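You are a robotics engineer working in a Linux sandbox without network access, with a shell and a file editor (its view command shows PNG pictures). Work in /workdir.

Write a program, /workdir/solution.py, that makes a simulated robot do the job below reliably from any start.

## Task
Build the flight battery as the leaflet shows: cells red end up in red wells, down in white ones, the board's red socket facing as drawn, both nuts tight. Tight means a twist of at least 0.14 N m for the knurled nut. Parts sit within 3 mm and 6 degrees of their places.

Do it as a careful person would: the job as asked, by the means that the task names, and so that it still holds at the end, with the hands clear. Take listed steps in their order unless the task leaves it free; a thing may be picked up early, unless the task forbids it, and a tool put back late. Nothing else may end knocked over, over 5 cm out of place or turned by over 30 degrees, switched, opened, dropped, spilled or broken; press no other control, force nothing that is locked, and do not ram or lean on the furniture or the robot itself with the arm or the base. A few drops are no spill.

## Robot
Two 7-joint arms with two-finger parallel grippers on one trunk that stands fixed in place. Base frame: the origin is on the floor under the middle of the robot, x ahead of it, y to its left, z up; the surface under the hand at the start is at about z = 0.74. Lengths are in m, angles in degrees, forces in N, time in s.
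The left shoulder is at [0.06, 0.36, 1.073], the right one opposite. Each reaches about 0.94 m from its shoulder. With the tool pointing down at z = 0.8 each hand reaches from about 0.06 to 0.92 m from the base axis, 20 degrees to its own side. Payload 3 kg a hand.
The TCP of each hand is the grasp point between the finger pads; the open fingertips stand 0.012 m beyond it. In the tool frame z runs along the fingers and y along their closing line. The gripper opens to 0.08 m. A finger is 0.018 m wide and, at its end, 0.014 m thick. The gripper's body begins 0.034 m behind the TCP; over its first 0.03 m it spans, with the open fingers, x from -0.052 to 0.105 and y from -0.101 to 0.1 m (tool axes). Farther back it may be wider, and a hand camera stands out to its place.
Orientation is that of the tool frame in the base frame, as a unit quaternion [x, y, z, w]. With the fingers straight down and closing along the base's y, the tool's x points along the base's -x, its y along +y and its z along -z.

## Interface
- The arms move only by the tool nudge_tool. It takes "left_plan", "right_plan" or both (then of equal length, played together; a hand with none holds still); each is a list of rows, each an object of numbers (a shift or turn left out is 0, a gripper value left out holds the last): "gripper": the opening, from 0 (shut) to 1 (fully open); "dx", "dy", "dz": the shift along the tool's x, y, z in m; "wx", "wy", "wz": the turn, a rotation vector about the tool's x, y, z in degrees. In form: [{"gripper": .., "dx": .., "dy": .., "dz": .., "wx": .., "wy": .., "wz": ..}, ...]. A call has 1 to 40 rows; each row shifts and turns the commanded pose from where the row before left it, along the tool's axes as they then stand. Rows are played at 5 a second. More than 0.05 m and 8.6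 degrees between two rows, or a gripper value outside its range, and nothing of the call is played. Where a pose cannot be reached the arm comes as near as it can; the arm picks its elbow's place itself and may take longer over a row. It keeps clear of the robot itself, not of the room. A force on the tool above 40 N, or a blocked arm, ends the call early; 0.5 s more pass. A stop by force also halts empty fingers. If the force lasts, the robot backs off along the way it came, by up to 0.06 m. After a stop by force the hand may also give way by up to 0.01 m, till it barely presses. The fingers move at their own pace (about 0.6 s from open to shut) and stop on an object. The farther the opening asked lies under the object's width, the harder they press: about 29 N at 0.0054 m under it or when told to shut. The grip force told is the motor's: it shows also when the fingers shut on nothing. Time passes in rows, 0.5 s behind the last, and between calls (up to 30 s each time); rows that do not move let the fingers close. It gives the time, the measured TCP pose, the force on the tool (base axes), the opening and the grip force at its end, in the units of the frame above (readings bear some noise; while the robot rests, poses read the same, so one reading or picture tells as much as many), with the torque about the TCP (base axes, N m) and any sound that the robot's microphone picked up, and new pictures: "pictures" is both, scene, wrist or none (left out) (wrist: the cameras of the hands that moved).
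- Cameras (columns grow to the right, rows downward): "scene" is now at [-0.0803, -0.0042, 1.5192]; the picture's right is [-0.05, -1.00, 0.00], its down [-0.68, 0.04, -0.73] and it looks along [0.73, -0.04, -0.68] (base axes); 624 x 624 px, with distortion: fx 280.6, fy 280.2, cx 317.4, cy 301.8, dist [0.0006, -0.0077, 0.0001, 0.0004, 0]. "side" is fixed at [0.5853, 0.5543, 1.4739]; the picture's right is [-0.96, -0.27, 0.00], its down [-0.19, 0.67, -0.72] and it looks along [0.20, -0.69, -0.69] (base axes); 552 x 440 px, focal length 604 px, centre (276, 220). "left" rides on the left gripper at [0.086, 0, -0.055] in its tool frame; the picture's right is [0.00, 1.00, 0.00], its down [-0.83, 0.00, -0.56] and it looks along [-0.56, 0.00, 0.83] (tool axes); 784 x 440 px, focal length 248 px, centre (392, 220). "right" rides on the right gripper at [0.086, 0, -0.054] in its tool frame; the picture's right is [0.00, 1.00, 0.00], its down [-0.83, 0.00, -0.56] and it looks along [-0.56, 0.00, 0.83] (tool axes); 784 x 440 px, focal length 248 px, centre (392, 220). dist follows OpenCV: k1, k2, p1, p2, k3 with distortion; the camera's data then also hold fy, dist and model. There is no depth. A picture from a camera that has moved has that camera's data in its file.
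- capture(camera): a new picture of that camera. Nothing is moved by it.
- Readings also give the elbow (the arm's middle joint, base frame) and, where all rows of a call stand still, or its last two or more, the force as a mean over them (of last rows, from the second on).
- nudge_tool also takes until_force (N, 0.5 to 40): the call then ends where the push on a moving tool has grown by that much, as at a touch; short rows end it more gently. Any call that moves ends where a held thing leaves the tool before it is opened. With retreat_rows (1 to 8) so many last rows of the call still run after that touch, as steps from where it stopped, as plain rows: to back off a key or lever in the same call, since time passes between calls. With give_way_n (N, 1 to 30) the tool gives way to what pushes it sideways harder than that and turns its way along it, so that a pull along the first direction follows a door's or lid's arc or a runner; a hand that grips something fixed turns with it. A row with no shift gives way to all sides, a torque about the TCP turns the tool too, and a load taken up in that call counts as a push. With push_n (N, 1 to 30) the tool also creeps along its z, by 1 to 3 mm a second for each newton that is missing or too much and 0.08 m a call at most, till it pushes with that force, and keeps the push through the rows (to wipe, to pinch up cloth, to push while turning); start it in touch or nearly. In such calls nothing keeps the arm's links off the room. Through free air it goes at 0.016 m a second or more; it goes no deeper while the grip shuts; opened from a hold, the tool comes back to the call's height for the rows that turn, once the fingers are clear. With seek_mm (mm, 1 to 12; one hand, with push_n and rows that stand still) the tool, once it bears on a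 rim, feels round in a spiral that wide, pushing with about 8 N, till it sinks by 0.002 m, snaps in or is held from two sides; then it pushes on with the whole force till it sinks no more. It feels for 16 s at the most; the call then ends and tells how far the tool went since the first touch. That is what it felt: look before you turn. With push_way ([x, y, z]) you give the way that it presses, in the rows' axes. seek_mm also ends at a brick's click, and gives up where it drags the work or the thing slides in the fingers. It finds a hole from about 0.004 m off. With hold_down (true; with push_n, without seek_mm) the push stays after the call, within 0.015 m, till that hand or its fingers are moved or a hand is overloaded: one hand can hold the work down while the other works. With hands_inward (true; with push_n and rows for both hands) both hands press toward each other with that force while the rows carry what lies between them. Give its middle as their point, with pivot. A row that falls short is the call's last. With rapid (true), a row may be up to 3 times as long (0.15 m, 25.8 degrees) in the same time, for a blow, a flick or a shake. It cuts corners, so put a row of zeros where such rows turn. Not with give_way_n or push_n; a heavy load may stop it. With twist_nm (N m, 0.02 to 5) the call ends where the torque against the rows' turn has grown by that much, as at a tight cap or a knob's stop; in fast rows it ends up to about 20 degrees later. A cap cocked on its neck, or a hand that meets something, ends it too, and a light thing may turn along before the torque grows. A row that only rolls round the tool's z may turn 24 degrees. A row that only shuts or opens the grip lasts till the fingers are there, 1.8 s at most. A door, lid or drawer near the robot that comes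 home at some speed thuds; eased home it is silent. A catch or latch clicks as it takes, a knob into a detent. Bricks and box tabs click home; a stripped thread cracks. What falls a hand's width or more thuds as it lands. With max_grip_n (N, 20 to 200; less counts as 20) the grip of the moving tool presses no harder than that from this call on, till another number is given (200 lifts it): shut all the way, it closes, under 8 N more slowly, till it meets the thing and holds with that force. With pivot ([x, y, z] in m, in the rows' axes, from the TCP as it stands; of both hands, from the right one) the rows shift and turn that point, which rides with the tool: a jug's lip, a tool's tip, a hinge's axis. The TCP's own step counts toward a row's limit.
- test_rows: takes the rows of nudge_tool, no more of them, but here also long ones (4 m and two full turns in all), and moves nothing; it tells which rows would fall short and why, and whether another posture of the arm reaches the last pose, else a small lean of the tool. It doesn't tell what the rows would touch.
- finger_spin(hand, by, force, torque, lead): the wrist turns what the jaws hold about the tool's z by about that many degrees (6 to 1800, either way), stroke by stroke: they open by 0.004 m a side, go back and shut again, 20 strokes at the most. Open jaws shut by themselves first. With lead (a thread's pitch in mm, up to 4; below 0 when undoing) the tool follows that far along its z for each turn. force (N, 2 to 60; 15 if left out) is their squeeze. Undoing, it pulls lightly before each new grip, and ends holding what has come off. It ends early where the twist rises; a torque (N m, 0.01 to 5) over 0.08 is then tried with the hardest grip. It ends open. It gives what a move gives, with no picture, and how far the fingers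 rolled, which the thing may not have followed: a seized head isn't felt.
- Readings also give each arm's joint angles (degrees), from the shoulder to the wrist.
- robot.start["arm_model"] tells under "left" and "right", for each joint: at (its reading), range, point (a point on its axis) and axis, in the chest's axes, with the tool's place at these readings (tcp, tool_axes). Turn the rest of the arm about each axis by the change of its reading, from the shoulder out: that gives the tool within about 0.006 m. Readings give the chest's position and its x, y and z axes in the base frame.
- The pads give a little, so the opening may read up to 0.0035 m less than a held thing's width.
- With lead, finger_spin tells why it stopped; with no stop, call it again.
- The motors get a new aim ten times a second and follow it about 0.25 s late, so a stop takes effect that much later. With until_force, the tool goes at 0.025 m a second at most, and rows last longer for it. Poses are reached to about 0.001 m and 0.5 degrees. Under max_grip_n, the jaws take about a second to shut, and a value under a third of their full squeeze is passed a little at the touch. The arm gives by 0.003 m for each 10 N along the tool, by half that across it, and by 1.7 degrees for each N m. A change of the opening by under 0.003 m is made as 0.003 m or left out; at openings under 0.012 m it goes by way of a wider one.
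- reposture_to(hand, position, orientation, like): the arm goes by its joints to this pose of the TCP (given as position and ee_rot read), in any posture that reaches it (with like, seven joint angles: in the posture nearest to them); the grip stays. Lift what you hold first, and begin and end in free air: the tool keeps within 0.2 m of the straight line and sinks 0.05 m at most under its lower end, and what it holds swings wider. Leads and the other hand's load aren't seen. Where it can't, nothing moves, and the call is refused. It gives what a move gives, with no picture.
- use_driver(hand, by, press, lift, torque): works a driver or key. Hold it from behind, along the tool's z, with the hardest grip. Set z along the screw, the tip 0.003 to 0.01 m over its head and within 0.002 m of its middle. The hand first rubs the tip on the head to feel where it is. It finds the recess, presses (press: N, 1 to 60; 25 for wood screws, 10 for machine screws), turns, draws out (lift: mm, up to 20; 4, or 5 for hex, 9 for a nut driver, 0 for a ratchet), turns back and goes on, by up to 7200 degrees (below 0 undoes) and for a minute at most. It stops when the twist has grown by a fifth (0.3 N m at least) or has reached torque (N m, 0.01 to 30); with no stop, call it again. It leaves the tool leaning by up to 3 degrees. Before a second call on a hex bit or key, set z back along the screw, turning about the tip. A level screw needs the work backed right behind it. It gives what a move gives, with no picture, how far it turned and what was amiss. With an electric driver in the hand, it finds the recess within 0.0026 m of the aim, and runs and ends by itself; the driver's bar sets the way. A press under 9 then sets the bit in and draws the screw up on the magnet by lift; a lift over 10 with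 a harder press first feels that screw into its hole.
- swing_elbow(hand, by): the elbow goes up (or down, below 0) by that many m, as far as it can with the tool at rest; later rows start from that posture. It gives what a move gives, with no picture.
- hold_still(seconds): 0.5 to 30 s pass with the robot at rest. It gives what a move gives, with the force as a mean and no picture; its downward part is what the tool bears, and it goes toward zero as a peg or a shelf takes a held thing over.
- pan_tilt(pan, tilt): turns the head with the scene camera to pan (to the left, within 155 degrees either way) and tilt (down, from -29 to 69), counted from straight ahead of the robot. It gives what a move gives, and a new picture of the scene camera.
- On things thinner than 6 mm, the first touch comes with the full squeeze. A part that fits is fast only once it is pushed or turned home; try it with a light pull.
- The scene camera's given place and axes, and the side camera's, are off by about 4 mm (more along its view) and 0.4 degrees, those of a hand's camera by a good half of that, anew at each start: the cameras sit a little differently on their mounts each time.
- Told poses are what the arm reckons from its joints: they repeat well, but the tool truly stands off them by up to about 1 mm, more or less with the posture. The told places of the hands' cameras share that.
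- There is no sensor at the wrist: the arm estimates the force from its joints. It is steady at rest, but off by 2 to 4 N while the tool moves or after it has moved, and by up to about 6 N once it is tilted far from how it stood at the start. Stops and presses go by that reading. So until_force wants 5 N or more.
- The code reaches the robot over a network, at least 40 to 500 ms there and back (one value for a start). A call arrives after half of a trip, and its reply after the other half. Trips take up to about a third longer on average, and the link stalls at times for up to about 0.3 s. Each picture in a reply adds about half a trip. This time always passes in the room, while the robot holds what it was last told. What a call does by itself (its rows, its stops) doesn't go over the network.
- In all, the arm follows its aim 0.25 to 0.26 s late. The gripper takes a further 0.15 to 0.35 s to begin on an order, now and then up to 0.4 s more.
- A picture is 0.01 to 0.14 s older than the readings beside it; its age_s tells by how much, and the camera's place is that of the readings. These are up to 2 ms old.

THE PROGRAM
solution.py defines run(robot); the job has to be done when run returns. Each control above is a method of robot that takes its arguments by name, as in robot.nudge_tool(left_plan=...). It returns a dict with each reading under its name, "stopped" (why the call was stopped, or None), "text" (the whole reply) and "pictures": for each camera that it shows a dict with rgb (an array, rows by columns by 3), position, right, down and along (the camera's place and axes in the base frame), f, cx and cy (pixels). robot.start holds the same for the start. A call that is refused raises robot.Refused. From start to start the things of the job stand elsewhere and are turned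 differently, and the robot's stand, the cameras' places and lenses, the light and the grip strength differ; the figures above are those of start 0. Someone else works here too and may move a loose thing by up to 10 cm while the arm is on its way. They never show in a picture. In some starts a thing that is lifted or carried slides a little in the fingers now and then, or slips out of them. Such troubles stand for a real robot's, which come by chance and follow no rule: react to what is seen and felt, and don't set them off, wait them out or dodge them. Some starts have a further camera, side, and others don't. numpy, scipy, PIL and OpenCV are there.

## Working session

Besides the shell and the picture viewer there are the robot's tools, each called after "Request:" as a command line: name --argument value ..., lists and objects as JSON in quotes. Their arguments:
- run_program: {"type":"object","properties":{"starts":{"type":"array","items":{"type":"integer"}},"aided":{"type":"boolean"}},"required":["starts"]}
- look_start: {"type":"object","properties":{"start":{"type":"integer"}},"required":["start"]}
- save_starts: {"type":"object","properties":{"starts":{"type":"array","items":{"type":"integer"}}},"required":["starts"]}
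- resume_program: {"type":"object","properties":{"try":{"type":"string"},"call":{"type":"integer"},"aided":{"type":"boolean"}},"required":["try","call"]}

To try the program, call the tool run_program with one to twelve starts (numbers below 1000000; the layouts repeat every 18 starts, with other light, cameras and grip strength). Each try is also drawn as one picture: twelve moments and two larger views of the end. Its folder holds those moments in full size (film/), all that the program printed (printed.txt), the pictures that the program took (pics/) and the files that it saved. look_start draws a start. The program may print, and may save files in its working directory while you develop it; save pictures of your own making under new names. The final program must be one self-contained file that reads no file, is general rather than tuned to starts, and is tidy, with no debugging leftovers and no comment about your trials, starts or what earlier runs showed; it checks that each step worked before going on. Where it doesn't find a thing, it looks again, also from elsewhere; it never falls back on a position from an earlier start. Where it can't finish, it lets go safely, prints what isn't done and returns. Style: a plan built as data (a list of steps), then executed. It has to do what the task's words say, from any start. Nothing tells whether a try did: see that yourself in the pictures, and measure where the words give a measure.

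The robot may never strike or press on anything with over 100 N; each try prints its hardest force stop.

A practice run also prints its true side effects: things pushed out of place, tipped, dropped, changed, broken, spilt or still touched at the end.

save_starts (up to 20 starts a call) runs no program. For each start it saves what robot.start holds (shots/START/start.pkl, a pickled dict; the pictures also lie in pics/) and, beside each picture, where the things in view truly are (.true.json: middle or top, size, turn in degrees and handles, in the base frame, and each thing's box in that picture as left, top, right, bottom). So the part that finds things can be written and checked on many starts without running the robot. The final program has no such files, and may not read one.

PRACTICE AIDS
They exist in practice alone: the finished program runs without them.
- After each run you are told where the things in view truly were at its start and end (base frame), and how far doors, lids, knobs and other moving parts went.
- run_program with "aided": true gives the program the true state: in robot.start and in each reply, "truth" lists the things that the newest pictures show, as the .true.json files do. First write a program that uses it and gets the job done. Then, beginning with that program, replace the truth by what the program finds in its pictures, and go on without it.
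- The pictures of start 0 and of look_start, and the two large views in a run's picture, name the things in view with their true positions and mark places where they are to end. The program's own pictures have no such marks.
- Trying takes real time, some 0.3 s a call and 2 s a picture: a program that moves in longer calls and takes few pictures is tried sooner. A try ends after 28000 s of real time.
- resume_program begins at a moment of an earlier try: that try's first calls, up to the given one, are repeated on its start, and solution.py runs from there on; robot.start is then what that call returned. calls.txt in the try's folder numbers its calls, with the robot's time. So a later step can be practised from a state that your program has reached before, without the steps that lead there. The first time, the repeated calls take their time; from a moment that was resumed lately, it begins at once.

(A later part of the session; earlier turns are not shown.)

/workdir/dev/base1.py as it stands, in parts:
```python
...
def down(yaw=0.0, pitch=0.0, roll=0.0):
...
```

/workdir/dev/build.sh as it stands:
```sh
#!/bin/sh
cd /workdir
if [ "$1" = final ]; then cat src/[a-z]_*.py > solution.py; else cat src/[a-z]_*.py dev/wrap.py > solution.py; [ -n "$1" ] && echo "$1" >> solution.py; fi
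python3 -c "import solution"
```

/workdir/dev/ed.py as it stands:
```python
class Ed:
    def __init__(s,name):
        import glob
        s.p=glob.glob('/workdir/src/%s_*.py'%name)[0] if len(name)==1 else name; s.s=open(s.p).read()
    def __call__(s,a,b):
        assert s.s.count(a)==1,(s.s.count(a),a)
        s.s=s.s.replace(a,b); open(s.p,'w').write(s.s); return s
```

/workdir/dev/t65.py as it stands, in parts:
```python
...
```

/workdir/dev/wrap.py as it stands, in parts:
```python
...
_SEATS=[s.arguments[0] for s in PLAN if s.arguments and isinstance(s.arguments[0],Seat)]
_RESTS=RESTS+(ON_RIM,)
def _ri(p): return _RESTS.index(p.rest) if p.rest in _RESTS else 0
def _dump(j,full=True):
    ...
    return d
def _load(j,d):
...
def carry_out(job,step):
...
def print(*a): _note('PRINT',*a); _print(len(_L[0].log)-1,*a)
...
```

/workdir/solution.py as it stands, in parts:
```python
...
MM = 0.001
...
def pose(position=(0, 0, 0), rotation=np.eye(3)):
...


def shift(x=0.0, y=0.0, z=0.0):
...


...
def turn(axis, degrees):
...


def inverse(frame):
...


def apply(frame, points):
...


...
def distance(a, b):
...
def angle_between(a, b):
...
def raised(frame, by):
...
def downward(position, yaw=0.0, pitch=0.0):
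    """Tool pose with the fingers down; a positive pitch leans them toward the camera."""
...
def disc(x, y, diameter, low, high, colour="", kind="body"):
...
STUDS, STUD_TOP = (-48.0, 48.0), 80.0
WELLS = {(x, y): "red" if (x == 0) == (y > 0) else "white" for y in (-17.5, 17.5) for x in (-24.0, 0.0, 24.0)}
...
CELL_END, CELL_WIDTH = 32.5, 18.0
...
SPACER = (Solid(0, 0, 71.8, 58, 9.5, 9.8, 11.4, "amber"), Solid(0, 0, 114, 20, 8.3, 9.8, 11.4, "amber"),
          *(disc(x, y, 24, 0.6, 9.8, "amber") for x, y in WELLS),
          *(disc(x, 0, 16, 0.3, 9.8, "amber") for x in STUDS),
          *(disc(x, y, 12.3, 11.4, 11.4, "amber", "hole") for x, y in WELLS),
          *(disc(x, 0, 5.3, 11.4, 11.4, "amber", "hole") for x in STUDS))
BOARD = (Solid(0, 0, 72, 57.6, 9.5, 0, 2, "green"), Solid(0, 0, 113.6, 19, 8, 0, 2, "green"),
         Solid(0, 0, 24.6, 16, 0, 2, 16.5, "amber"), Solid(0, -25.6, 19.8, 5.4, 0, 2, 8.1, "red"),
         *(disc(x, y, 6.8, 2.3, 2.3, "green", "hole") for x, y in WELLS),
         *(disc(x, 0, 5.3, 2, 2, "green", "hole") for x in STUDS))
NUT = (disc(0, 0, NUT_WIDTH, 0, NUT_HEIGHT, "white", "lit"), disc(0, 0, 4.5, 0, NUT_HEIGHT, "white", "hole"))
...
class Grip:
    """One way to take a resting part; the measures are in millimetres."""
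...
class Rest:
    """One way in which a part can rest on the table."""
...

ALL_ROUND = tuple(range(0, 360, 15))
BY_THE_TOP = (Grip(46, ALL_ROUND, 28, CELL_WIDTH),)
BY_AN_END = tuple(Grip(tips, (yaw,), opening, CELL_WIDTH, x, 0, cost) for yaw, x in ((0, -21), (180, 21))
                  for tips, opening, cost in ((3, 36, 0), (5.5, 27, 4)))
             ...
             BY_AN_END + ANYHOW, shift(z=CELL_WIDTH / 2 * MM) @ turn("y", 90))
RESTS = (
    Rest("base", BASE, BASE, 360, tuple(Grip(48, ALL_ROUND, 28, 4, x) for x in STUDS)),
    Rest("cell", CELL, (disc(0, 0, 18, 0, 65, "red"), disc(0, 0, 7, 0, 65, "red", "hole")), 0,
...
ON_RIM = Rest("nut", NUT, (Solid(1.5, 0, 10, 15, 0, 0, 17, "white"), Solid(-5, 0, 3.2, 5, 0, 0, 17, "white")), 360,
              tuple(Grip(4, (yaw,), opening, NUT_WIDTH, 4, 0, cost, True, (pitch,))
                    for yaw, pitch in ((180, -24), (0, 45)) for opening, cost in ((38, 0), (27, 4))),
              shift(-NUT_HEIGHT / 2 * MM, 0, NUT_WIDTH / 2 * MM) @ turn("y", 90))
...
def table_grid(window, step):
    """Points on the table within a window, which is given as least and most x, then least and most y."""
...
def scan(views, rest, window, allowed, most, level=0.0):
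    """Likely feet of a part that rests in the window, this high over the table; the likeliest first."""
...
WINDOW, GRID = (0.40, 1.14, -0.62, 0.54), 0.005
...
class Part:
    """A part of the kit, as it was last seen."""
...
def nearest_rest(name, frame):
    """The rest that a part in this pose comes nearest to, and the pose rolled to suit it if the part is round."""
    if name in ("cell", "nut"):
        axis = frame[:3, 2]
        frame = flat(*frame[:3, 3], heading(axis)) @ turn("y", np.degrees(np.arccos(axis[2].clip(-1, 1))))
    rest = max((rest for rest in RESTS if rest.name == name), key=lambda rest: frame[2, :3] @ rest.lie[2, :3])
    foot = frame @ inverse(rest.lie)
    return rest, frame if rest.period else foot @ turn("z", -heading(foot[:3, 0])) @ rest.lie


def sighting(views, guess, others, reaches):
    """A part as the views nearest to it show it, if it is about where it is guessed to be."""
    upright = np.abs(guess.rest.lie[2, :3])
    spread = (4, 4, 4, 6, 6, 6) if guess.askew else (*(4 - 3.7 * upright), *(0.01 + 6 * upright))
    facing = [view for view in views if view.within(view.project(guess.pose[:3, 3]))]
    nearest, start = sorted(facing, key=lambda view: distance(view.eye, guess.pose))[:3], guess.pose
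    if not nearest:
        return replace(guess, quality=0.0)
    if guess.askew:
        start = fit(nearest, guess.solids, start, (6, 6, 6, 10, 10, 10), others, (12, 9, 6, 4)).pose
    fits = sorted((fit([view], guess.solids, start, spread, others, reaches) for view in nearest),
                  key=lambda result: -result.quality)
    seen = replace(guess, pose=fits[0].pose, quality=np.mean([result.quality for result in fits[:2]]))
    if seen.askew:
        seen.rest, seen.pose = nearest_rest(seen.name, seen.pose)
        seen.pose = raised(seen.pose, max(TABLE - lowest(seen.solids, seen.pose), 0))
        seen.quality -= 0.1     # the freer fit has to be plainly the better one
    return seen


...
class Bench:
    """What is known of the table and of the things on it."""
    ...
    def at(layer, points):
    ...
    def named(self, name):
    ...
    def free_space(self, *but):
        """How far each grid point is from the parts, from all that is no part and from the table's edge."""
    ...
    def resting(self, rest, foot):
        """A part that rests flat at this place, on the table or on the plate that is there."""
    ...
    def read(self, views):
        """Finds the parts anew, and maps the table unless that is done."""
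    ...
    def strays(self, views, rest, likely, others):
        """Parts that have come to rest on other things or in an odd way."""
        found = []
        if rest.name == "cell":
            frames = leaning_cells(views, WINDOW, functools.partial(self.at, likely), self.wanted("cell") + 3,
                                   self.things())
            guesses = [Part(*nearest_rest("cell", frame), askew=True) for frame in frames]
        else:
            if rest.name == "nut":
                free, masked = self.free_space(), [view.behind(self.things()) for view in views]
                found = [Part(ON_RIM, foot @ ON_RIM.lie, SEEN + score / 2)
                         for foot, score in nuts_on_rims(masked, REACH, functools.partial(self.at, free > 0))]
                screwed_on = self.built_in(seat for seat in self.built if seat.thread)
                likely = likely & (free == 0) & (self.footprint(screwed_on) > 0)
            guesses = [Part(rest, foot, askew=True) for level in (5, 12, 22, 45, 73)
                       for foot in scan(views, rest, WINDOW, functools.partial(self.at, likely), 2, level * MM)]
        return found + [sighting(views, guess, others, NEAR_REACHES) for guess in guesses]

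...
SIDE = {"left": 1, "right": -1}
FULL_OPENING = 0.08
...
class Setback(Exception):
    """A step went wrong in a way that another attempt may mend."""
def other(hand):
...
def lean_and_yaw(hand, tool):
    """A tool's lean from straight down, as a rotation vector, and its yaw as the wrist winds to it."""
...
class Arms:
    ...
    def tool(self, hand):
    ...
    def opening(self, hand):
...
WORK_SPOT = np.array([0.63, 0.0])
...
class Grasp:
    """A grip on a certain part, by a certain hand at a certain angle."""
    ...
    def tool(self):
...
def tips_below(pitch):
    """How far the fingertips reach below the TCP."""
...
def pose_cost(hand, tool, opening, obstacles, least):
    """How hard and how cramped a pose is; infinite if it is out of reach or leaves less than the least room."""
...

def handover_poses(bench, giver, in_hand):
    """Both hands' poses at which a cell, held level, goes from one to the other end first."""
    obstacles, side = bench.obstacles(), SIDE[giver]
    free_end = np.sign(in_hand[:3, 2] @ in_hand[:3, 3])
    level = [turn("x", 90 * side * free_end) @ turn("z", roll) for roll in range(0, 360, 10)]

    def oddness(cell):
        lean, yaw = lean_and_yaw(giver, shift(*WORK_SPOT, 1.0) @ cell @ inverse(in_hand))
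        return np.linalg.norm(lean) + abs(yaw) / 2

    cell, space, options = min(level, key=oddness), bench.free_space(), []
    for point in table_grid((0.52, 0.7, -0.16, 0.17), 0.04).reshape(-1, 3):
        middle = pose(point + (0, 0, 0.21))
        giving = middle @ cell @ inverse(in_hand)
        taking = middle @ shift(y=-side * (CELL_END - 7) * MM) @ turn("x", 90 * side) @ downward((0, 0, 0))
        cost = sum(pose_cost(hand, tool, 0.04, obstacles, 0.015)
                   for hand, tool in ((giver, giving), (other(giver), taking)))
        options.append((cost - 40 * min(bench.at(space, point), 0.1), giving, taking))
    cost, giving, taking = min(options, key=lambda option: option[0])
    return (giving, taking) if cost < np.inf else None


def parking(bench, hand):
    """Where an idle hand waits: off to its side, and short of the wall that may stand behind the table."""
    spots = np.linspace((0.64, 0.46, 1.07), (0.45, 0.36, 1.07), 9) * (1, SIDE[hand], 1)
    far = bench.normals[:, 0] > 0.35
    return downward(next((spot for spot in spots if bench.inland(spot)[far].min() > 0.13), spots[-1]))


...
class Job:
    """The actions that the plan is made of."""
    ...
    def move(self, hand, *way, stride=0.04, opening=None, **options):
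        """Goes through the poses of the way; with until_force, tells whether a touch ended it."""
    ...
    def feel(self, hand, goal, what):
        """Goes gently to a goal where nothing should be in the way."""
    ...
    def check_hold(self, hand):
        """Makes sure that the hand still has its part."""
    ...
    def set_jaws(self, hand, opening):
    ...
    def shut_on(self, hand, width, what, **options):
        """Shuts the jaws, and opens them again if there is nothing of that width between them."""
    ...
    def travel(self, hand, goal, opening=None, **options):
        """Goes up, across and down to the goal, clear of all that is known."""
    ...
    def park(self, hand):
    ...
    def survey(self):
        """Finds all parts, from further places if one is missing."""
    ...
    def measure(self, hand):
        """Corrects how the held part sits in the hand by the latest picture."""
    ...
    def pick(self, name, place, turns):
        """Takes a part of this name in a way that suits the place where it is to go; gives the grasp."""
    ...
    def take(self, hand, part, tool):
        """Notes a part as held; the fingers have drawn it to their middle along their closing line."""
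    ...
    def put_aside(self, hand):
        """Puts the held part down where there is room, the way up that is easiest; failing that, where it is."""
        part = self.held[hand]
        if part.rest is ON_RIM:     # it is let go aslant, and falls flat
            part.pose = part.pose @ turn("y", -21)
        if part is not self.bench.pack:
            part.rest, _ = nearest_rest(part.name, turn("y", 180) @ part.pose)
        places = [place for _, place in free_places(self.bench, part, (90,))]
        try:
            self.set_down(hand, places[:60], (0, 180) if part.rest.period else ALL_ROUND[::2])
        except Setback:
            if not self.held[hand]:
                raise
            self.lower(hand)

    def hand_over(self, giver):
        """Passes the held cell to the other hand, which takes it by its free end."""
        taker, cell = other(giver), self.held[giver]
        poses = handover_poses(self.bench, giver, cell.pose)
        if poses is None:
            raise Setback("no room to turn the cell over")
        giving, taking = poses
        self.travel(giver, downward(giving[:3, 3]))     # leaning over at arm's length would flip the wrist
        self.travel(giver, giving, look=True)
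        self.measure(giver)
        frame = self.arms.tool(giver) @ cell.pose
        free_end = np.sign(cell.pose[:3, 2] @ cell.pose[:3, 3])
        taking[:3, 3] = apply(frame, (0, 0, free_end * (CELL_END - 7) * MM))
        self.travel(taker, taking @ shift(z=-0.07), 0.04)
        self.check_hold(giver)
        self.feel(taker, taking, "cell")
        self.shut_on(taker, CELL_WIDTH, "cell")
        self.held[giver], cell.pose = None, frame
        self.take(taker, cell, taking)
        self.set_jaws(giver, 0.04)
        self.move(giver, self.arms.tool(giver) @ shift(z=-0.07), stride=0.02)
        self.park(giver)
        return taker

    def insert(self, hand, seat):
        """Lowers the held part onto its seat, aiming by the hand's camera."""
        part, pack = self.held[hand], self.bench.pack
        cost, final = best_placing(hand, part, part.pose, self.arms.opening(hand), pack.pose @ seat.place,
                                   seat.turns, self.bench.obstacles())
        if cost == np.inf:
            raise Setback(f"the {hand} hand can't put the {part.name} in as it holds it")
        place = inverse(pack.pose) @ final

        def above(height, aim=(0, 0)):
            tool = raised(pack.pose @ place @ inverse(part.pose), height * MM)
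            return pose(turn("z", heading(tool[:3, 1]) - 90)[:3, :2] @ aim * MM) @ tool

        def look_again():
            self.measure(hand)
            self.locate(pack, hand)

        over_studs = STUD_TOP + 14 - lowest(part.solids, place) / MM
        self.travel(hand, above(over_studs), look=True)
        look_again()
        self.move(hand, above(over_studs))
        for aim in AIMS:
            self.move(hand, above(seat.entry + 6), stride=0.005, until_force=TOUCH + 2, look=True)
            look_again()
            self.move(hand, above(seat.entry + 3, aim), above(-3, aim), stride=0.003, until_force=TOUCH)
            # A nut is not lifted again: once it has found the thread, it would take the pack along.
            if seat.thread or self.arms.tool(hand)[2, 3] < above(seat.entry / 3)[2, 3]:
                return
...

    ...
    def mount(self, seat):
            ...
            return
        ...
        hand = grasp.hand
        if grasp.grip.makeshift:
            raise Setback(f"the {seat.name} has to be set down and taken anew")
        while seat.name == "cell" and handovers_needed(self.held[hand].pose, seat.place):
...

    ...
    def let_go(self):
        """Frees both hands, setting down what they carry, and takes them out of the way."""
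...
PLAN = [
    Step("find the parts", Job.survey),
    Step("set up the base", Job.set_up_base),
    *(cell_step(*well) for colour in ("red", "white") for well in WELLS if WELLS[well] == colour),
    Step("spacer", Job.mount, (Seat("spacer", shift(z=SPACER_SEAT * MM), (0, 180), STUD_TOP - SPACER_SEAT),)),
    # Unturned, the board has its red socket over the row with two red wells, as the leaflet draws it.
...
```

```bash
cd /workdir/dev; cp -r ../src /tmp/src_v045; python3 - <<'EOF'
from ed import Ed
b=Ed('b')
b('''          *(disc(x, 0, 5.3, 11.4, 11.4, "amber", "hole") for x in STUDS))
''','''          *(disc(x, 0, 5.3, 11.4, 11.4, "amber", "hole") for x in STUDS))
SPACER_FROM_BELOW = (*(solid for solid in SPACER if solid.filled),
                     *(disc(x, y, 19, 0.5, 0.5, "amber", "hole") for x, y in WELLS),
                     *(disc(x, 0, 5.3, 0.2, 0.2, "amber", "hole") for x in STUDS))
''')
b('''RESTS = (
''','''OVERTURNED = (
    Rest("spacer", SPACER_FROM_BELOW, SPACER[:2], 180, around_the_middle(2.5), shift(z=11.4 * MM) @ turn("x", 180)),
    Rest("board", BOARD, tuple(replace(solid, high=16.5) for solid in BOARD[:2]), 180, around_the_middle(10),
         shift(z=16.5 * MM) @ turn("x", 180)),
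)
RESTS = (
''')
b('''ALL_ROUND = tuple(''','''def around_the_middle(tips):
    """Grips on the spacer or the board that leave its middle to the other hand."""
    across = (Grip(tips, (0, 180), 72, 58, x, makeshift=True) for x in (-26, 26))
    along = (Grip(tips, (yaw,), 80, 72, 0, y, 6, True) for yaw, y in ((90, -24.5), (270, 24.5)))
    return *across, *along


ALL_ROUND = tuple(''')
b('''KIT = {''','''CATCHES = {     # how the other hand takes a part over; the tips are counted from the model's origin
    "cell": Grip(CELL_END - 19, tuple(range(0, 360, 10)), 40, CELL_WIDTH),
    "spacer": Grip(2.5, (0, 180), 74, 58),
    "board": Grip(10, (0, 180), 34, 16),
}
KIT = {''')
d=Ed('d')
d('''    rest = max((rest for rest in RESTS if rest.name == name), key=lambda rest: frame[2, :3] @ rest.lie[2, :3])
''','''    rests = (rest for rest in RESTS + OVERTURNED if rest.name == name)
    rest = max(rests, key=lambda rest: frame[2, :3] @ rest.lie[2, :3])
''')
d('''            guesses = [Part(rest, foot, askew=True) for level in (5, 12, 22, 45, 73)
                       for foot in scan(views, rest, WINDOW, functools.partial(self.at, likely), 2, level * MM)]
''','''            allowed = functools.partial(self.at, likely)
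            overturned = [way for way in OVERTURNED if way.name == rest.name]
            guesses = [self.resting(way, foot) for way in overturned for foot in scan(views, way, WINDOW, allowed, 2)]
            guesses += [Part(way, foot @ way.lie, askew=True) for way in (rest, *overturned)
                        for level in (5, 12, 22, 45, 73) for foot in scan(views, way, WINDOW, allowed, 2, level * MM)]
''')
f=Ed('f')
s=f.s; a=s.index('def handover_poses'); z=s.index('def parking')
f(s[a:z],'''def handover_poses(bench, giver, part):
    """Both hands' poses at which a held part, its axis level, goes from one to the other and is thus turned over."""
    hands, catch, in_hand = (giver, other(giver)), CATCHES[part.name], part.pose
    free_end = np.sign(in_hand[:3, 2] @ in_hand[:3, 3] if part.name == "cell" else in_hand[2, 2])
    reach = catch.tips * MM + tips_below(0)
    options = []
    for roll, yaw in itertools.product(range(0, 360, 10), catch.yaws):
        level = turn("x", 90 * SIDE[giver] * free_end) @ turn("z", roll)
        options.append((level @ inverse(in_hand),
                        level @ turn("x", 90 - 90 * free_end) @ downward((catch.x * MM, 0, reach), yaw)))

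    def oddness(tools):
        angles = [lean_and_yaw(hand, shift(*WORK_SPOT, 1.0) @ tool) for hand, tool in zip(hands, tools)]
        return sum(np.linalg.norm(lean) + abs(yaw) / 2 for lean, yaw in angles)

    about_middle, obstacles, space = min(options, key=oddness), bench.obstacles(), bench.free_space()
    best, least = None, np.inf
    for point in table_grid((0.52, 0.7, -0.16, 0.17), 0.04).reshape(-1, 3):
        tools = [pose(point + (0, 0, 0.21)) @ tool for tool in about_middle]
        cost = sum(pose_cost(hand, tool, catch.opening * MM, obstacles, 0.015) for hand, tool in zip(hands, tools))
        cost -= 40 * min(bench.at(space, point), 0.1)
        if cost < least:
            best, least = tools, cost
    return best


''')
g=Ed('g')
s=g.s; a=s.index('    def hand_over'); z=s.index('    def insert')
g(s[a:z],'''    def hand_over(self, giver):
        """Passes the held part to the other hand, which takes it from its free side."""
        taker, part = other(giver), self.held[giver]
        catch, poses = CATCHES[part.name], handover_poses(self.bench, giver, part)
        if poses is None:
            raise Setback(f"no room to turn the {part.name} over")
        giving, taking = poses
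        hold = apply(inverse(giving @ part.pose), taking[:3, 3])
        self.travel(giver, downward(giving[:3, 3]))     # leaning over at arm's length would flip the wrist
        self.travel(giver, giving, look=True)
        self.measure(giver)
        frame = self.arms.tool(giver) @ part.pose
        taking[:3, 3] = apply(frame, hold)
        self.travel(taker, taking @ shift(z=-0.07), catch.opening * MM)
        self.check_hold(giver)
        self.feel(taker, taking, part.name)
        self.shut_on(taker, catch.width, part.name)
        self.held[giver], part.pose = None, frame
        self.take(taker, part, taking)
        part.rest = easiest_rest(part)
        self.set_jaws(giver, min(self.arms.opening(giver) + 0.022, FULL_OPENING))
        self.move(giver, self.arms.tool(giver) @ shift(z=-0.07), stride=0.02)
        self.park(giver)
        return taker

''')
g('''            part.rest, _ = nearest_rest(part.name, turn("y", 180) @ part.pose)
''','''            part.rest = easiest_rest(part)
''')
g('''        if grasp.grip.makeshift:
''','''        if grasp.part.rest in OVERTURNED:
            self.hand_over(hand)
        if grasp.grip.makeshift:
''')
d('''def sighting(views''','''def easiest_rest(part):
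    """The rest that a held part is nearest to while the fingers point down."""
    return nearest_rest(part.name, turn("y", 180) @ part.pose)[0]


def sighting(views''')
w=Ed('wrap.py'); w("_RESTS=RESTS+(ON_RIM,)","_RESTS=RESTS+(ON_RIM,)+OVERTURNED")
EOF
cat > e8.py <<'EOF'
def _flip(job,name,x=26):
    keep=CATCHES[name]; part=job.bench.named(name)[0]
    CATCHES[name]=Grip(-8.9 if name=='spacer' else -6.5,(0,180),74,58,x)
    g=job.pick(name,part.pose,(0,180)); h=job.hand_over(g.hand); CATCHES[name]=keep
    job.let_go()
def _run(robot):
    job=Job(robot); carry_out(job,PLAN[0])
    for name in ('spacer','board'):
        try: _flip(job,name)
        except Setback as e: print('flip',name,e); job.let_go()
    job.survey(); _jobs.append(dict(_dump(job),step=1))
    for name in ('spacer','board'):
        for attempt in range(3):
            try:
                part=job.bench.named(name)
                if part and part[0].rest not in OVERTURNED and not attempt: print(name,'taken for upright')
                g=job.pick(name,raised(job.bench.pack.pose,0.06),(0,180))
                if g.part.rest in OVERTURNED: job.hand_over(g.hand)
                job.let_go(); job.survey(); break
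            except Setback as e: print(name,e); job.let_go(); job.survey()
EOF
./build.sh; cat e8.py >> ../solution.py; cd ..; python3 -c "import solution"; python3 - <<'EOF'
import sys,time,pickle,zlib,importlib.util,glob,numpy as np
sys.path.insert(0,'/workdir'); import solution as S
open('/tmp/old_sol.py','w').write(''.join(open(f).read() for f in sorted(glob.glob('/tmp/src_v045/*.py')))); sys.path.insert(0,'/tmp'); import old_sol as O
J=pickle.loads(zlib.decompress(open('/workdir/runs/037_start139/jobs.pkl','rb').read()))
class X: pass
j=X(); j.bench=S.Bench(); j.arms=X(); S._load(j,J[5])
for hand in S.HANDS:
  for pitch in (0,-16,-40):
    for rest,grip in ((S.RESTS[1],S.BY_THE_TOP[0]),(S.RESTS[2],S.BY_THE_TOP[0]),(S.LYING,S.BY_AN_END[0]),(S.LYING,S.BY_AN_END[2])):
        p=S.Part(rest,rest.lie.copy()); p.pose=S.Grasp(hand,p,grip,grip.yaws[0],pitch).in_hand
        t=time.time(); a=S.handover_poses(j.bench,hand,p); t=time.time()-t; b=O.handover_poses(j.bench,hand,p.pose)
        print(hand,pitch,'%.2fs'%t,['%.1f/%.1f'%(S.distance(x,y)*1000,S.angle_between(x,y)) for x,y in zip(a,b)],end=' ')
    print()
EOF
```

```text
left 0 0.20s ['0.0/0.0', '0.0/0.0'] left 0 0.18s ['0.0/0.0', '0.0/0.0'] left 0 0.23s ['0.0/0.0', '0.0/0.0'] left 0 0.23s ['0.0/0.0', '0.0/0.0'] 
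left -16 0.19s ['0.0/0.0', '0.0/0.0'] left -16 0.18s ['0.0/0.0', '0.0/0.0'] left -16 0.23s ['0.0/0.0', '0.0/0.0'] left -16 0.23s ['0.0/0.0', '0.0/0.0'] 
left -40 0.20s ['0.0/0.0', '0.0/0.0'] left -40 0.19s ['0.0/0.0', '0.0/0.0'] left -40 0.22s ['0.0/0.0', '0.0/0.0'] left -40 0.22s ['0.0/0.0', '0.0/0.0'] 
right 0 0.19s ['0.0/0.0', '0.0/0.0'] right 0 0.19s ['0.0/0.0', '0.0/0.0'] right 0 0.22s ['0.0/0.0', '0.0/0.0'] right 0 0.23s ['0.0/0.0', '0.0/0.0'] 
right -16 0.19s ['0.0/0.0', '0.0/0.0'] right -16 0.19s ['0.0/0.0', '0.0/0.0'] right -16 0.23s ['0.0/0.0', '0.0/0.0'] right -16 0.24s ['0.0/0.0', '0.0/0.0'] 
right -40 0.20s ['0.0/0.0', '0.0/0.0'] right -40 0.20s ['0.0/0.0', '0.0/0.0'] right -40 0.22s ['0.0/0.0', '0.0/0.0'] right -40 0.22s ['0.0/0.0', '0.0/0.0'] 
```

Request:
run_program --starts '[2,3,7]' --aided true

```text
start 2: the program ran to its end; ended at 245 s after 80 calls; force stops 0; side effects: none; picture: runs/046_start2/film.png
truly, at the start (base frame, m): pack base middle [0.631, -0.037, 0.78], turned 138.0 degrees; flight cell middle [0.752, 0.135, 0.776], turned -69.0 degrees; flight cell middle [0.767, 0.095, 0.776], turned -19.0 degrees; flight cell middle [0.791, 0.15, 0.776], turned 31.0 degrees; flight cell middle [0.806, 0.111, 0.776], turned 81.0 degrees; flight cell middle [0.83, 0.165, 0.776], turned 131.0 degrees; flight cell middle [0.846, 0.126, 0.776], turned -179.0 degrees; cell spacer middle [0.797, -0.016, 0.746], turned -96.0 degrees; contact board middle [0.737, -0.311, 0.748], turned 10.0 degrees; knurled nut middle [0.631, -0.238, 0.746], turned -96.0 degrees; knurled nut middle [0.579, -0.236, 0.746], turned -33.0 degrees; cell holder middle [0.799, 0.13, 0.748], turned -69.0 degrees; receiver middle [0.72, -0.525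, 0.767], turned -90.0 degrees; card holder middle [0.72, -0.525, 0.747], turned -90.0 degrees
truly, at the end (base frame, m): pack base middle [0.631, -0.037, 0.78], turned 138.0 degrees; flight cell middle [0.752, 0.135, 0.776], turned -69.0 degrees; flight cell middle [0.767, 0.095, 0.776], turned -19.0 degrees; flight cell middle [0.791, 0.15, 0.776], turned 31.0 degrees; flight cell middle [0.806, 0.111, 0.776], turned 81.0 degrees; flight cell middle [0.83, 0.165, 0.776], turned 131.0 degrees; flight cell middle [0.846, 0.126, 0.776], turned -179.0 degrees; cell spacer middle [0.631, 0.136, 0.746], turned -90.0 degrees; contact board middle [0.69, 0.045, 0.748], turned -90.0 degrees; knurled nut middle [0.631, -0.238, 0.746], turned -96.0 degrees; knurled nut middle [0.579, -0.236, 0.746], turned -33.0 degrees; receiver middle [0.72, -0.525, 0.767], turned -90.0 degrees; card holder middle [0.72, -0.525, 0.747], turned -90.0 degrees; timer cover middle [0.725, -0.7, 0.78], turned -90.0 degrees
32 flip board the fingers missed the board
65 board taken for upright

start 3: the program ran to its end; ended at 304 s after 99 calls; force stops 0; side effects: none; picture: runs/046_start3/film.png
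truly, at the start (base frame, m): pack base middle [0.787, -0.146, 0.78], turned 11.0 degrees; flight cell middle [0.559, 0.038, 0.772], turned 50.0 degrees; flight cell middle [0.744, 0.13, 0.776], turned -53.0 degrees; flight cell middle [0.795, 0.162, 0.776], turned -3.0 degrees; flight cell middle [0.785, 0.121, 0.776], turned 47.0 degrees; flight cell middle [0.835, 0.152, 0.776], turned 97.0 degrees; flight cell middle [0.826, 0.111, 0.776], turned 147.0 degrees; cell spacer middle [0.813, -0.314, 0.746], turned 125.0 degrees; contact board middle [0.734, 0.022, 0.748], turned -169.0 degrees; knurled nut middle [0.617, -0.195, 0.746], turned -105.0 degrees; knurled nut middle [0.66, -0.261, 0.746], turned 164.0 degrees; cell holder middle [0.79, 0.141, 0.748], turned -103.0 degrees
truly, at the end (base frame, m): pack base middle [0.787, -0.146, 0.78], turned 11.0 degrees; flight cell middle [0.559, 0.038, 0.772], turned 50.0 degrees; flight cell middle [0.744, 0.13, 0.776], turned -53.0 degrees; flight cell middle [0.795, 0.162, 0.776], turned -3.0 degrees; flight cell middle [0.785, 0.121, 0.776], turned 47.0 degrees; flight cell middle [0.835, 0.152, 0.776], turned 97.0 degrees; flight cell middle [0.826, 0.111, 0.776], turned 147.0 degrees; cell spacer middle [0.63, -0.045, 0.746], turned 90.0 degrees; contact board middle [0.705, -0.015, 0.748], turned -90.0 degrees; knurled nut middle [0.617, -0.195, 0.746], turned -105.0 degrees; knurled nut middle [0.66, -0.261, 0.746], turned 164.0 degrees; receiver middle [0.72, -0.525, 0.767], turned -90.0 degrees; card holder middle [0.72, -0.525, 0.747], turned -90.0 degrees; timer cover middle [0.725, -0.7, 0.78], turned -90.0 degrees

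start 7: the program ran to its end; ended at 301 s after 100 calls; force stops 0; side effects: none; picture: runs/046_start7/film.png
truly, at the start (base frame, m): 
truly, at the end (base frame, m):
```

```bash
cd /workdir/dev; for s in 2 3 7; do echo == $s; cat ../runs/046_start$s/notes.txt | sed 's/ce[0-9]([^)]*) //g; s/nu6([^)]*)//g' | cut -c1-190; done; python3 t65.py | tail -3; ls ../runs/046_start3/pics | grep png | tr '\n' ' '
```

```text
== 2
   0 STEP find the parts t 0.0 real 0
   7   locate spacer q0.93 n288/1  [797.5 -17.1 739.9] y84.2 t[0. 0.] moved [ 1.7 -0.4 -0.1] ERR [ 0.5 -1.1] foot -0.1 yaw -96.0 tilt 0
   7  grasp right spacer 4 x 0.0 w 58 tips 2.5 yaw 0 pitch -24
   9    guarded r free off [ 0.8 -0.1 -0.3] F [0.3, 1.1, 1.3]
  10  took w 57.5 N 40.9
  12   measure r spacer q0.68 n187/6 [ 6.2 -0.  15.4] moved [-0.7 -0.1  0.1] [0.  0.5 0.1] z 950.3 ERR [0.3 5.1] foot 29.3 yaw 180.0 tilt 90
  15    guarded l free off [-1.  -0.9 -0.4] F [1.0, 0.6, -2.7]
  16  took w 57.5 N 40.8
  22    guarded l stop off [-0.1  0.4 13.1] F [-0.8, 0.7, -1.6]
  28   locate board q0.89 n273/1  [ 737.7 -312.3  739.8] y10.3 t[-0.  0.] moved [ 1.6 -1.5 -0.1] 
  28  grasp right board 5 x 0.0 w 24 tips 5 yaw 90 pitch 0
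  30    guarded r free off [ 0.2  0.1 -0.2] F [1.0, -0.9, 0.4]
  32 PRINT flip board the fingers missed the board
  40  survey missing [] ba0(630 -38 740 0.91) sp8(630 136 751 0.84) bo5(829 -327 740 0.79)  
  42   locate spacer q0.81 n281/1  [630.6 136.6 750.9] y90.5 t[0. 0.] moved [ 0.9  0.5 -0.5] 
  42  grasp left spacer 8 x -26 w 58 tips 2.5 yaw 180 pitch 0
  44    guarded l free off [0.1 0.1 0.5] F [-0.1, 0.5, -1.2]
  45  took w 57.5 N 41.5
  47   measure l spacer q0.48 n154/6 [25.9  0.1  4.1] moved [0.2 0.1 0.6] [ 0.  -0.1  0.2] z 950.3 ERR [0.4 4.6] foot 29.3 yaw -180.0 tilt 90
  50    guarded r free off [-0.6  0.1  0.1] F [0.4, 0.0, 0.5]
  51  took w 57.5 N 41.1
  56    guarded r stop off [ 0.4  0.4 15.8] F [0.4, -1.2, 1.5]
  65  survey missing [] ba0(631 -38 740 0.92) sp4(630 136 740 0.96) bo5(829 -327 740 0.81)  
  65 PRINT board taken for upright
  67   locate board q0.91 n279/1  [ 831.1 -328.1  739.8] y10.4 t[-0.  0.] moved [ 1.8 -1.5 -0.1] ERR [ 0.1 -0.1] foot -0.2 yaw 10.0 tilt 0
  67  grasp right board 5 x 0.0 w 24 tips 5 yaw 90 pitch 0
  69    guarded r free off [ 0.4 -0.2 -0.2] F [-0.4, -0.4, 2.4]
  70  took w 23.2 N 40.7
  72    guarded r stop off [ 0.   0.1 16.6] F [-0.6, -0.4, 1.0]
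  80  survey missing [] ba0(631 -39 740 0.91) sp4(630 135 740 0.95) bo5(690 44 740 0.94)  
== 3
   0 STEP find the parts t 0.0 real 0
   7   locate spacer q0.94 n290/1  [ 813.7 -314.1  740.1] y125.0 t[ 0. -0.] moved [-0.2  0.2  0.2] ERR [ 0.7 -0.1] foot 0.1 yaw 125.0 tilt 0
   7  grasp right spacer 4 x 0.0 w 58 tips 2.5 yaw 0 pitch 0
   9    guarded r free off [-0.2  0.1 -0.6] F [1.4, 0.3, 0.8]
  10  took w 57.6 N 24.1
  12   measure r spacer q0.80 n218/6 [ 0.  0. 14.] moved [-0.1  0.1  0.2] [-0.  0. -0.] z 949.5 ERR [0.4 6.2] foot 29.5 yaw 0.0 tilt 90
  15    guarded l free off [-0.1 -0.7 -0.4] F [0.3, 0.9, -5.1]
  16  took w 57.6 N 23.3
  21    guarded l stop off [ 0.3 -0.1 14. ] F [2.2, 0.4, -2.1]
  27   locate board q0.98 n293/1  [734.3  22.4 739.8] y-169.5 t[-0.  0.] moved [-0.9 -0.7 -0.1] ERR [0.3 0.4] foot -0.2 yaw -169.0 tilt 0
  27  grasp right board 5 x 0.0 w 24 tips 5 yaw 270 pitch 0
  29    guarded r free off [0.1 0.2 0.2] F [-0.1, 0.6, 0.5]
  30  took w 23.5 N 24.2
  32   measure r board q0.86 n179/1 [ 0.4  0.1 16.8] moved [ 0.2  0.  -0.3] [0.1 0.1 0.1] z 950.1 ERR [0.3 8.3] foot 61.1 yaw 179.0 tilt 90
  35    guarded l free off [-0.  -0.4 -0.2] F [1.2, 2.5, -2.9]
  36  took w 57.4 N 24.3
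  42    guarded l stop off [ 0.3 -0.1 22. ] F [0.5, 2.6, -1.5]
  50  survey missing [] ba0(788 -146 740 0.91) ce1~(798 162 776 0.77) sp8(631 -74 751 0.80) bo9(708 -15 756 0.93)  
  52   locate spacer q0.77 n266/1  [630.3 -75.2 751.2] y89.6 t[0. 0.] moved [-1.  -1.6 -0.2] ERR [ 0.3 -0.2] foot 11.2 yaw -90.0 tilt 180
  52  grasp right spacer 8 x -26 w 58 tips 2.5 yaw 0 pitch 0
  54    guarded r free off [ 0.2 -0.   0.5] F [1.0, 2.1, 0.5]
  55  took w 57.6 N 24.2
  57   measure r spacer q0.47 n147/6 [-26.6  -0.1   3.8] moved [-0.7 -0.   0.1] [-0.2  0.7  0.1] z 950.9 ERR [ 0.1 -5. ] foot 28.9 yaw 180.0 tilt 90
  60    guarded l free off [-0.5 -0.7 -0.8] F [0.8, 1.8, -3.8]
  61  took w 57.6 N 24.3
  66    guarded l stop off [-0.2  0.2 13.9] F [1.9, 2.7, 1.5]
  75  survey missing [] ba0(787 -146 740 0.92) ce1~(799 161 777 0.77) sp4(630 -45 740 0.93) bo9(709 -15 756 0.93)  
  77   locate board q0.90 n111/1  [706.8 -15.5 756.6] y90.4 t[-0.  0.] moved [-1.7 -0.5  0.1] ERR [-0.2 -0.5] foot 16.6 yaw 90.0 tilt 180
  77  grasp left board 9 x 26 w 58 tips 10 yaw 180 pitch 0
  79    guarded l free off [-0.5  0.2 -1.8] F [2.6, 1.1, 0.7]
  80  took w 57.1 N 23.7
  82   measure l board q0.80 n78/1 [-26.2  -0.1   3.8] moved [-0.1 -0.  -0. ] [ 0.  -0.1 -0.7] z 949.8 ERR [-0.1  8.4] foot 29.8 yaw -180.0 tilt 90
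  85    guarded r free off [0.6 0.1 0.7] F [1.5, 0.1, 0.5]
  86  took w 15.4 N 24.0
  91    guarded r stop off [ 0.3  1.6 22.7] F [0.5, 0.5, 0.8]
  99  survey missing [] ba0(788 -146 740 0.92) sp4(631 -45 740 0.92) bo5(706 -15 740 0.88)  
== 7
   0 STEP find the parts t 0.0 real 0
   7   locate spacer q0.87 n272/1  [ 743.2 -199.7  739.7] y65.7 t[0. 0.] moved [ 0.2  0.6 -0.3] 
   7  grasp right spacer 4 x 0.0 w 58 tips 2.5 yaw 0 pitch 0
   9    guarded r free off [-0.2 -0.2  0.1] F [0.5, -1.6, 1.2]
  10  took w 57.7 N 37.8
  12   measure r spacer q0.73 n200/6 [-0.7 -0.  14.6] moved [-0.3  0.   0.1] [ 0.   0.  -0.1] z 950.5 
  15    guarded l free off [-0.6 -0.4 -1.2] F [0.8, 1.4, -0.4]
  16  took w 57.3 N 37.4
  21    guarded l stop off [-0.6  0.5 13.3] F [-0.5, 0.3, 0.5]
  27   locate board q0.89 n272/1  [ 684.7 -319.4  739.7] y3.6 t[0. 0.] moved [ 1.1  0.2 -0.2] 
  27  grasp right board 5 x 0.0 w 24 tips 5 yaw 90 pitch 0
  29    guarded r free off [0.3 0.  0.2] F [1.2, -1.1, 0.8]
  30  took w 23.3 N 37.5
  32   measure r board q0.73 n143/6 [ 0.2  0.2 16.9] moved [ 0.2  0.1 -0. ] [-0.4  0.1  0.3] z 949.4 
  35    guarded l free off [-0.1 -0.3 -0.6] F [2.4, -0.5, -0.4]
  36  took w 57.0 N 37.7
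  41    guarded l stop off [-0.1 -0.5 21.5] F [0.2, -0.1, 0.7]
  50  survey missing [] ba0(740 1 740 0.88) sp8(644 17 751 0.75) bo9(644 -120 756 0.93)  
  52   locate spacer q0.70 n236/1  [645.5  15.  751. ] y89.9 t[ 0. -0.] moved [ 1.9 -1.8 -0.4] 
  52  grasp right spacer 8 x 26 w 58 tips 2.5 yaw 0 pitch 0
  54    guarded r free off [-0.6  0.8  0.1] F [0.2, -0.8, 2.2]
  55  took w 57.3 N 38.0
  57   measure r spacer q0.51 n163/6 [26.5 -0.1  3.6] moved [0.1 0.  0.4] [-0.2  1.   0.1] z 950.4 
  60    guarded l free off [-0.7 -0.3 -1.2] F [0.5, 0.0, 0.2]
  61  took w 57.7 N 37.8
  67    guarded l stop off [ 0.1 -0.8 14.2] F [0.1, 0.7, -0.4]
  75  survey missing [] ba0(741 1 740 0.87) sp4(643 16 740 0.89) bo9(643 -120 756 0.93)  
  77   locate board q0.84 n104/1  [ 644.3 -120.9  756.6] y90.1 t[-0. -0.] moved [ 0.9 -0.4  0.1] 
  77  grasp right board 9 x 26 w 58 tips 10 yaw 0 pitch 0
  79    guarded r free off [ 0.9  0.7 -0.1] F [0.1, -0.4, 3.7]
  80  took w 57.0 N 37.9
  82   measure r board q0.68 n76/6 [25.9 -0.   4.1] moved [ 0.1  0.  -0.5] [-0.1  0.3  0.4] z 950.3 
  85    guarded l free off [ 0.1 -0.1 -0.9] F [2.1, 0.0, -1.1]
  86  took w 15.2 N 37.8
  91    guarded l stop off [ 0.4 -0.4 21.5] F [-0.2, -0.6, 0.7]
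 100  survey missing [] ba0(741 2 740 0.88) sp4(645 15 740 0.89) bo5(645 -120 740 0.85)  
033_start5 {('knurled nut', 90, 0.75): 14}
033_start6 {('knurled nut', 90, 0.75): 33}
046_start3 {('cell spacer', 180, 0.75): 23, ('contact board', 180, 0.75): 44}
000_left.png 000_right.png 000_scene.png 000_side.png 001_left.png 001_right.png 002_left.png 002_right.png 003_left.png 003_right.png 009_right.png 017_right.png 038_right.png 045_right.png 065_left.png 065_right.png 066_left.png 066_right.png 067_left.png 067_right.png 073_right.png 079_right.png 097_left.png 097_right.png 098_left.png 098_right.png 099_left.png 099_right.png 104_left.png 110_left.png 125_left.png 125_right.png 126_left.png 126_right.png 128_left.png 128_right.png 
```

```bash
cd /workdir/dev; cat st.py; cat t40.py
```

```text
"""rebuild the job at a logged state"""
from lib import *
import zlib
SEATS=[s.arguments[0] for s in PLAN if s.arguments and isinstance(s.arguments[0],Seat)]
_cache={}; ALLR=RESTS+(ON_RIM,)
def rundir(run): return sorted(glob.glob(f'/workdir/runs/{run}') or glob.glob(f'/workdir/runs/{run}*'))[-1]
def data(run):
    if run not in _cache:
        d=rundir(run); name=d.split('/')[-1]
        _cache[run]=({e['i']:e for e in replies(name)},pickle.load(open(d+'/states.pkl','rb')),pickle.loads(zlib.decompress(open(d+'/jobs.pkl','rb').read())))
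    return _cache[run]
def load(j,d):
    b=j.bench
    def P(t):
        if not t: return None
        p=Part(ALLR[t[0]],t[1].copy(),t[2],t[3])
        if t[4]: b.pack=p
        return p
    b.parts=[P(t) for t in d['parts']]; j.held={h:P(t) for h,t in d['held'].items()}; b.built=[]
    for k in d['built']: b.fill(SEATS[k])
    j.arms.mounts=dict(d['mounts']); j.arms.balances=dict(d['balances']); j.arms.calibrated=set(HANDS)
    b.sleeves=d['sleeves']; b.mapped=d['mapped']
    if 'heights' in d: b.heights=d['heights']; b.top=d['top']; b.normals,b.edges=square_edges(cv2.convexHull(cv2.findNonZero(b.top.astype(np.uint8)))[:,0,::-1]*GRID+WINDOW[::2])
def job_at(run,i,d=None):
    R,S,J=data(run); j=Job(FakeRobot(R[0]))
    full=[x for x in J if x['i']<=i][-1]; load(j,full)
    if d: load(j,d)
    if i in R:
        for h in HANDS:
            if h in R[i]['pictures']: rgb(R[i],h)
        j.arms.reply=R[i]
    return j
def state(run,i,kind=None):
    d=[s for s in data(run)[1] if s['i']==i and kind in(None,s['kind'])][0]
    return job_at(run,i,d),d
def views_at(run,j,calls):
    R=data(run)[0]; V=[]
    for i in calls:
        if i in R:
            j.arms.reply=R[i]
            for h in HANDS:
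                if h in R[i]['pictures']: rgb(R[i],h); V.append(j.arms.view(h))
    return V
def ri(p): return ALLR.index(p.rest) if p.rest in ALLR else 0
def listing(b): return ' '.join('%s%d%s(%.0f %.0f %.0f y%.0f %.2f)'%(p.name[:2],ri(p),'~'*p.askew,*p.pose[:3,3]*1000,heading(p.pose[:3,0]),p.quality) for p in b.parts)
"""re-read the surveys after setbacks; compare with truth.  t40.py RUNPREFIX[:call] ..."""
from st import *
import time
NAME={'base':'pack base','spacer':'cell spacer','board':'contact board','nut':'knurled nut','cell':'flight cell'}
def surveys(run):
    N=open(rundir(run)+'/notes.txt').read().split('\n'); out=[]; last=None
    for l in N:
        if ' PRINT ' in l: last=(int(l.split()[0]),l.split(':')[-1])
        if ' survey ' in l and last: out.append((last[0],int(l.split()[0]),last[1])); last=None
    return out
def reread(run,a,b):
    R,S,J=data(run); prev=[s for s in S if s['i']<=a]; full=[x for x in J if x['i']<=a][-1]
    j=job_at(run,a,prev[-1] if prev and prev[-1]['i']>=full['i'] else None)
    calls=[i for i in range(a+1,b+1) if i in R and len(R[i]['pictures'])==2]
    V=views_at(run,j,calls[:3]); j.bench.read(V)
    if j.bench.missing() and calls[3:]: V=views_at(run,j,calls); j.bench.read(V)
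    T={(t['name'],tuple(t['centre'])):t for i in calls for t in R[i].get('truth',[])}
    return j,V,list(T.values())
def centre(p):
    h={'base':40,'spacer':5.7,'board':8.2,'nut':6.5,'cell':0}[p.name]; return apply(p.pose,(0,0,h*MM))
def report(j,T):
    b=j.bench; out=[]; seats=[apply(b.pack.pose,s.place[:3,3]) for s in b.built]
    for p in b.parts:
        ts=[t for t in T if t['name']==NAME[p.name]]
        if not ts:
            if p.askew or ri(p)==3: out.append('?%s%d%s q%.2f %s'%(p.name[:2],ri(p),'~'*p.askew,p.quality,(p.pose[:3,3]*1000).round()))
            continue
        t=min(ts,key=lambda t:np.linalg.norm(t['centre']-centre(p))); e=(centre(p)-t['centre'])*1000; t['hit']=1
        tilt=np.degrees(np.arccos(p.pose[2,2].clip(-1,1)))
        if np.linalg.norm(e)>7 or abs(tilt-t['tilt'])>6 or p.askew or t['tilt'] not in(0,1,179,180): out.append('%s%s%d%s q%.2f e%s tilt %.0f/%d'%('BAD '*bool(np.linalg.norm(e)>7 or abs(tilt-t['tilt'])>10),p.name[:2],ri(p),'~'*p.askew,p.quality,e.round(0),tilt,t['tilt']))
    if b.missing(): out.append('MISSING %s'%b.missing())
    return ' | '.join(out)
def cases(args):
    for a in args:
        pre,_,call=a.partition(':')
        for d in sorted(glob.glob('/workdir/runs/%s%s'%(pre,'' if call else '*'))):
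            run=d.split('/')[-1]
            for s in surveys(run):
                if (str(s[0])==call if call else 'slipped' in s[2]): yield run,s
if __name__=='__main__':
    for run,(a,b,why) in cases(sys.argv[1:]):
        t=time.time(); j,V,T=reread(run,a,b); print(run,a,len(V),'%.0fs'%(time.time()-t),report(j,T),flush=True)
```

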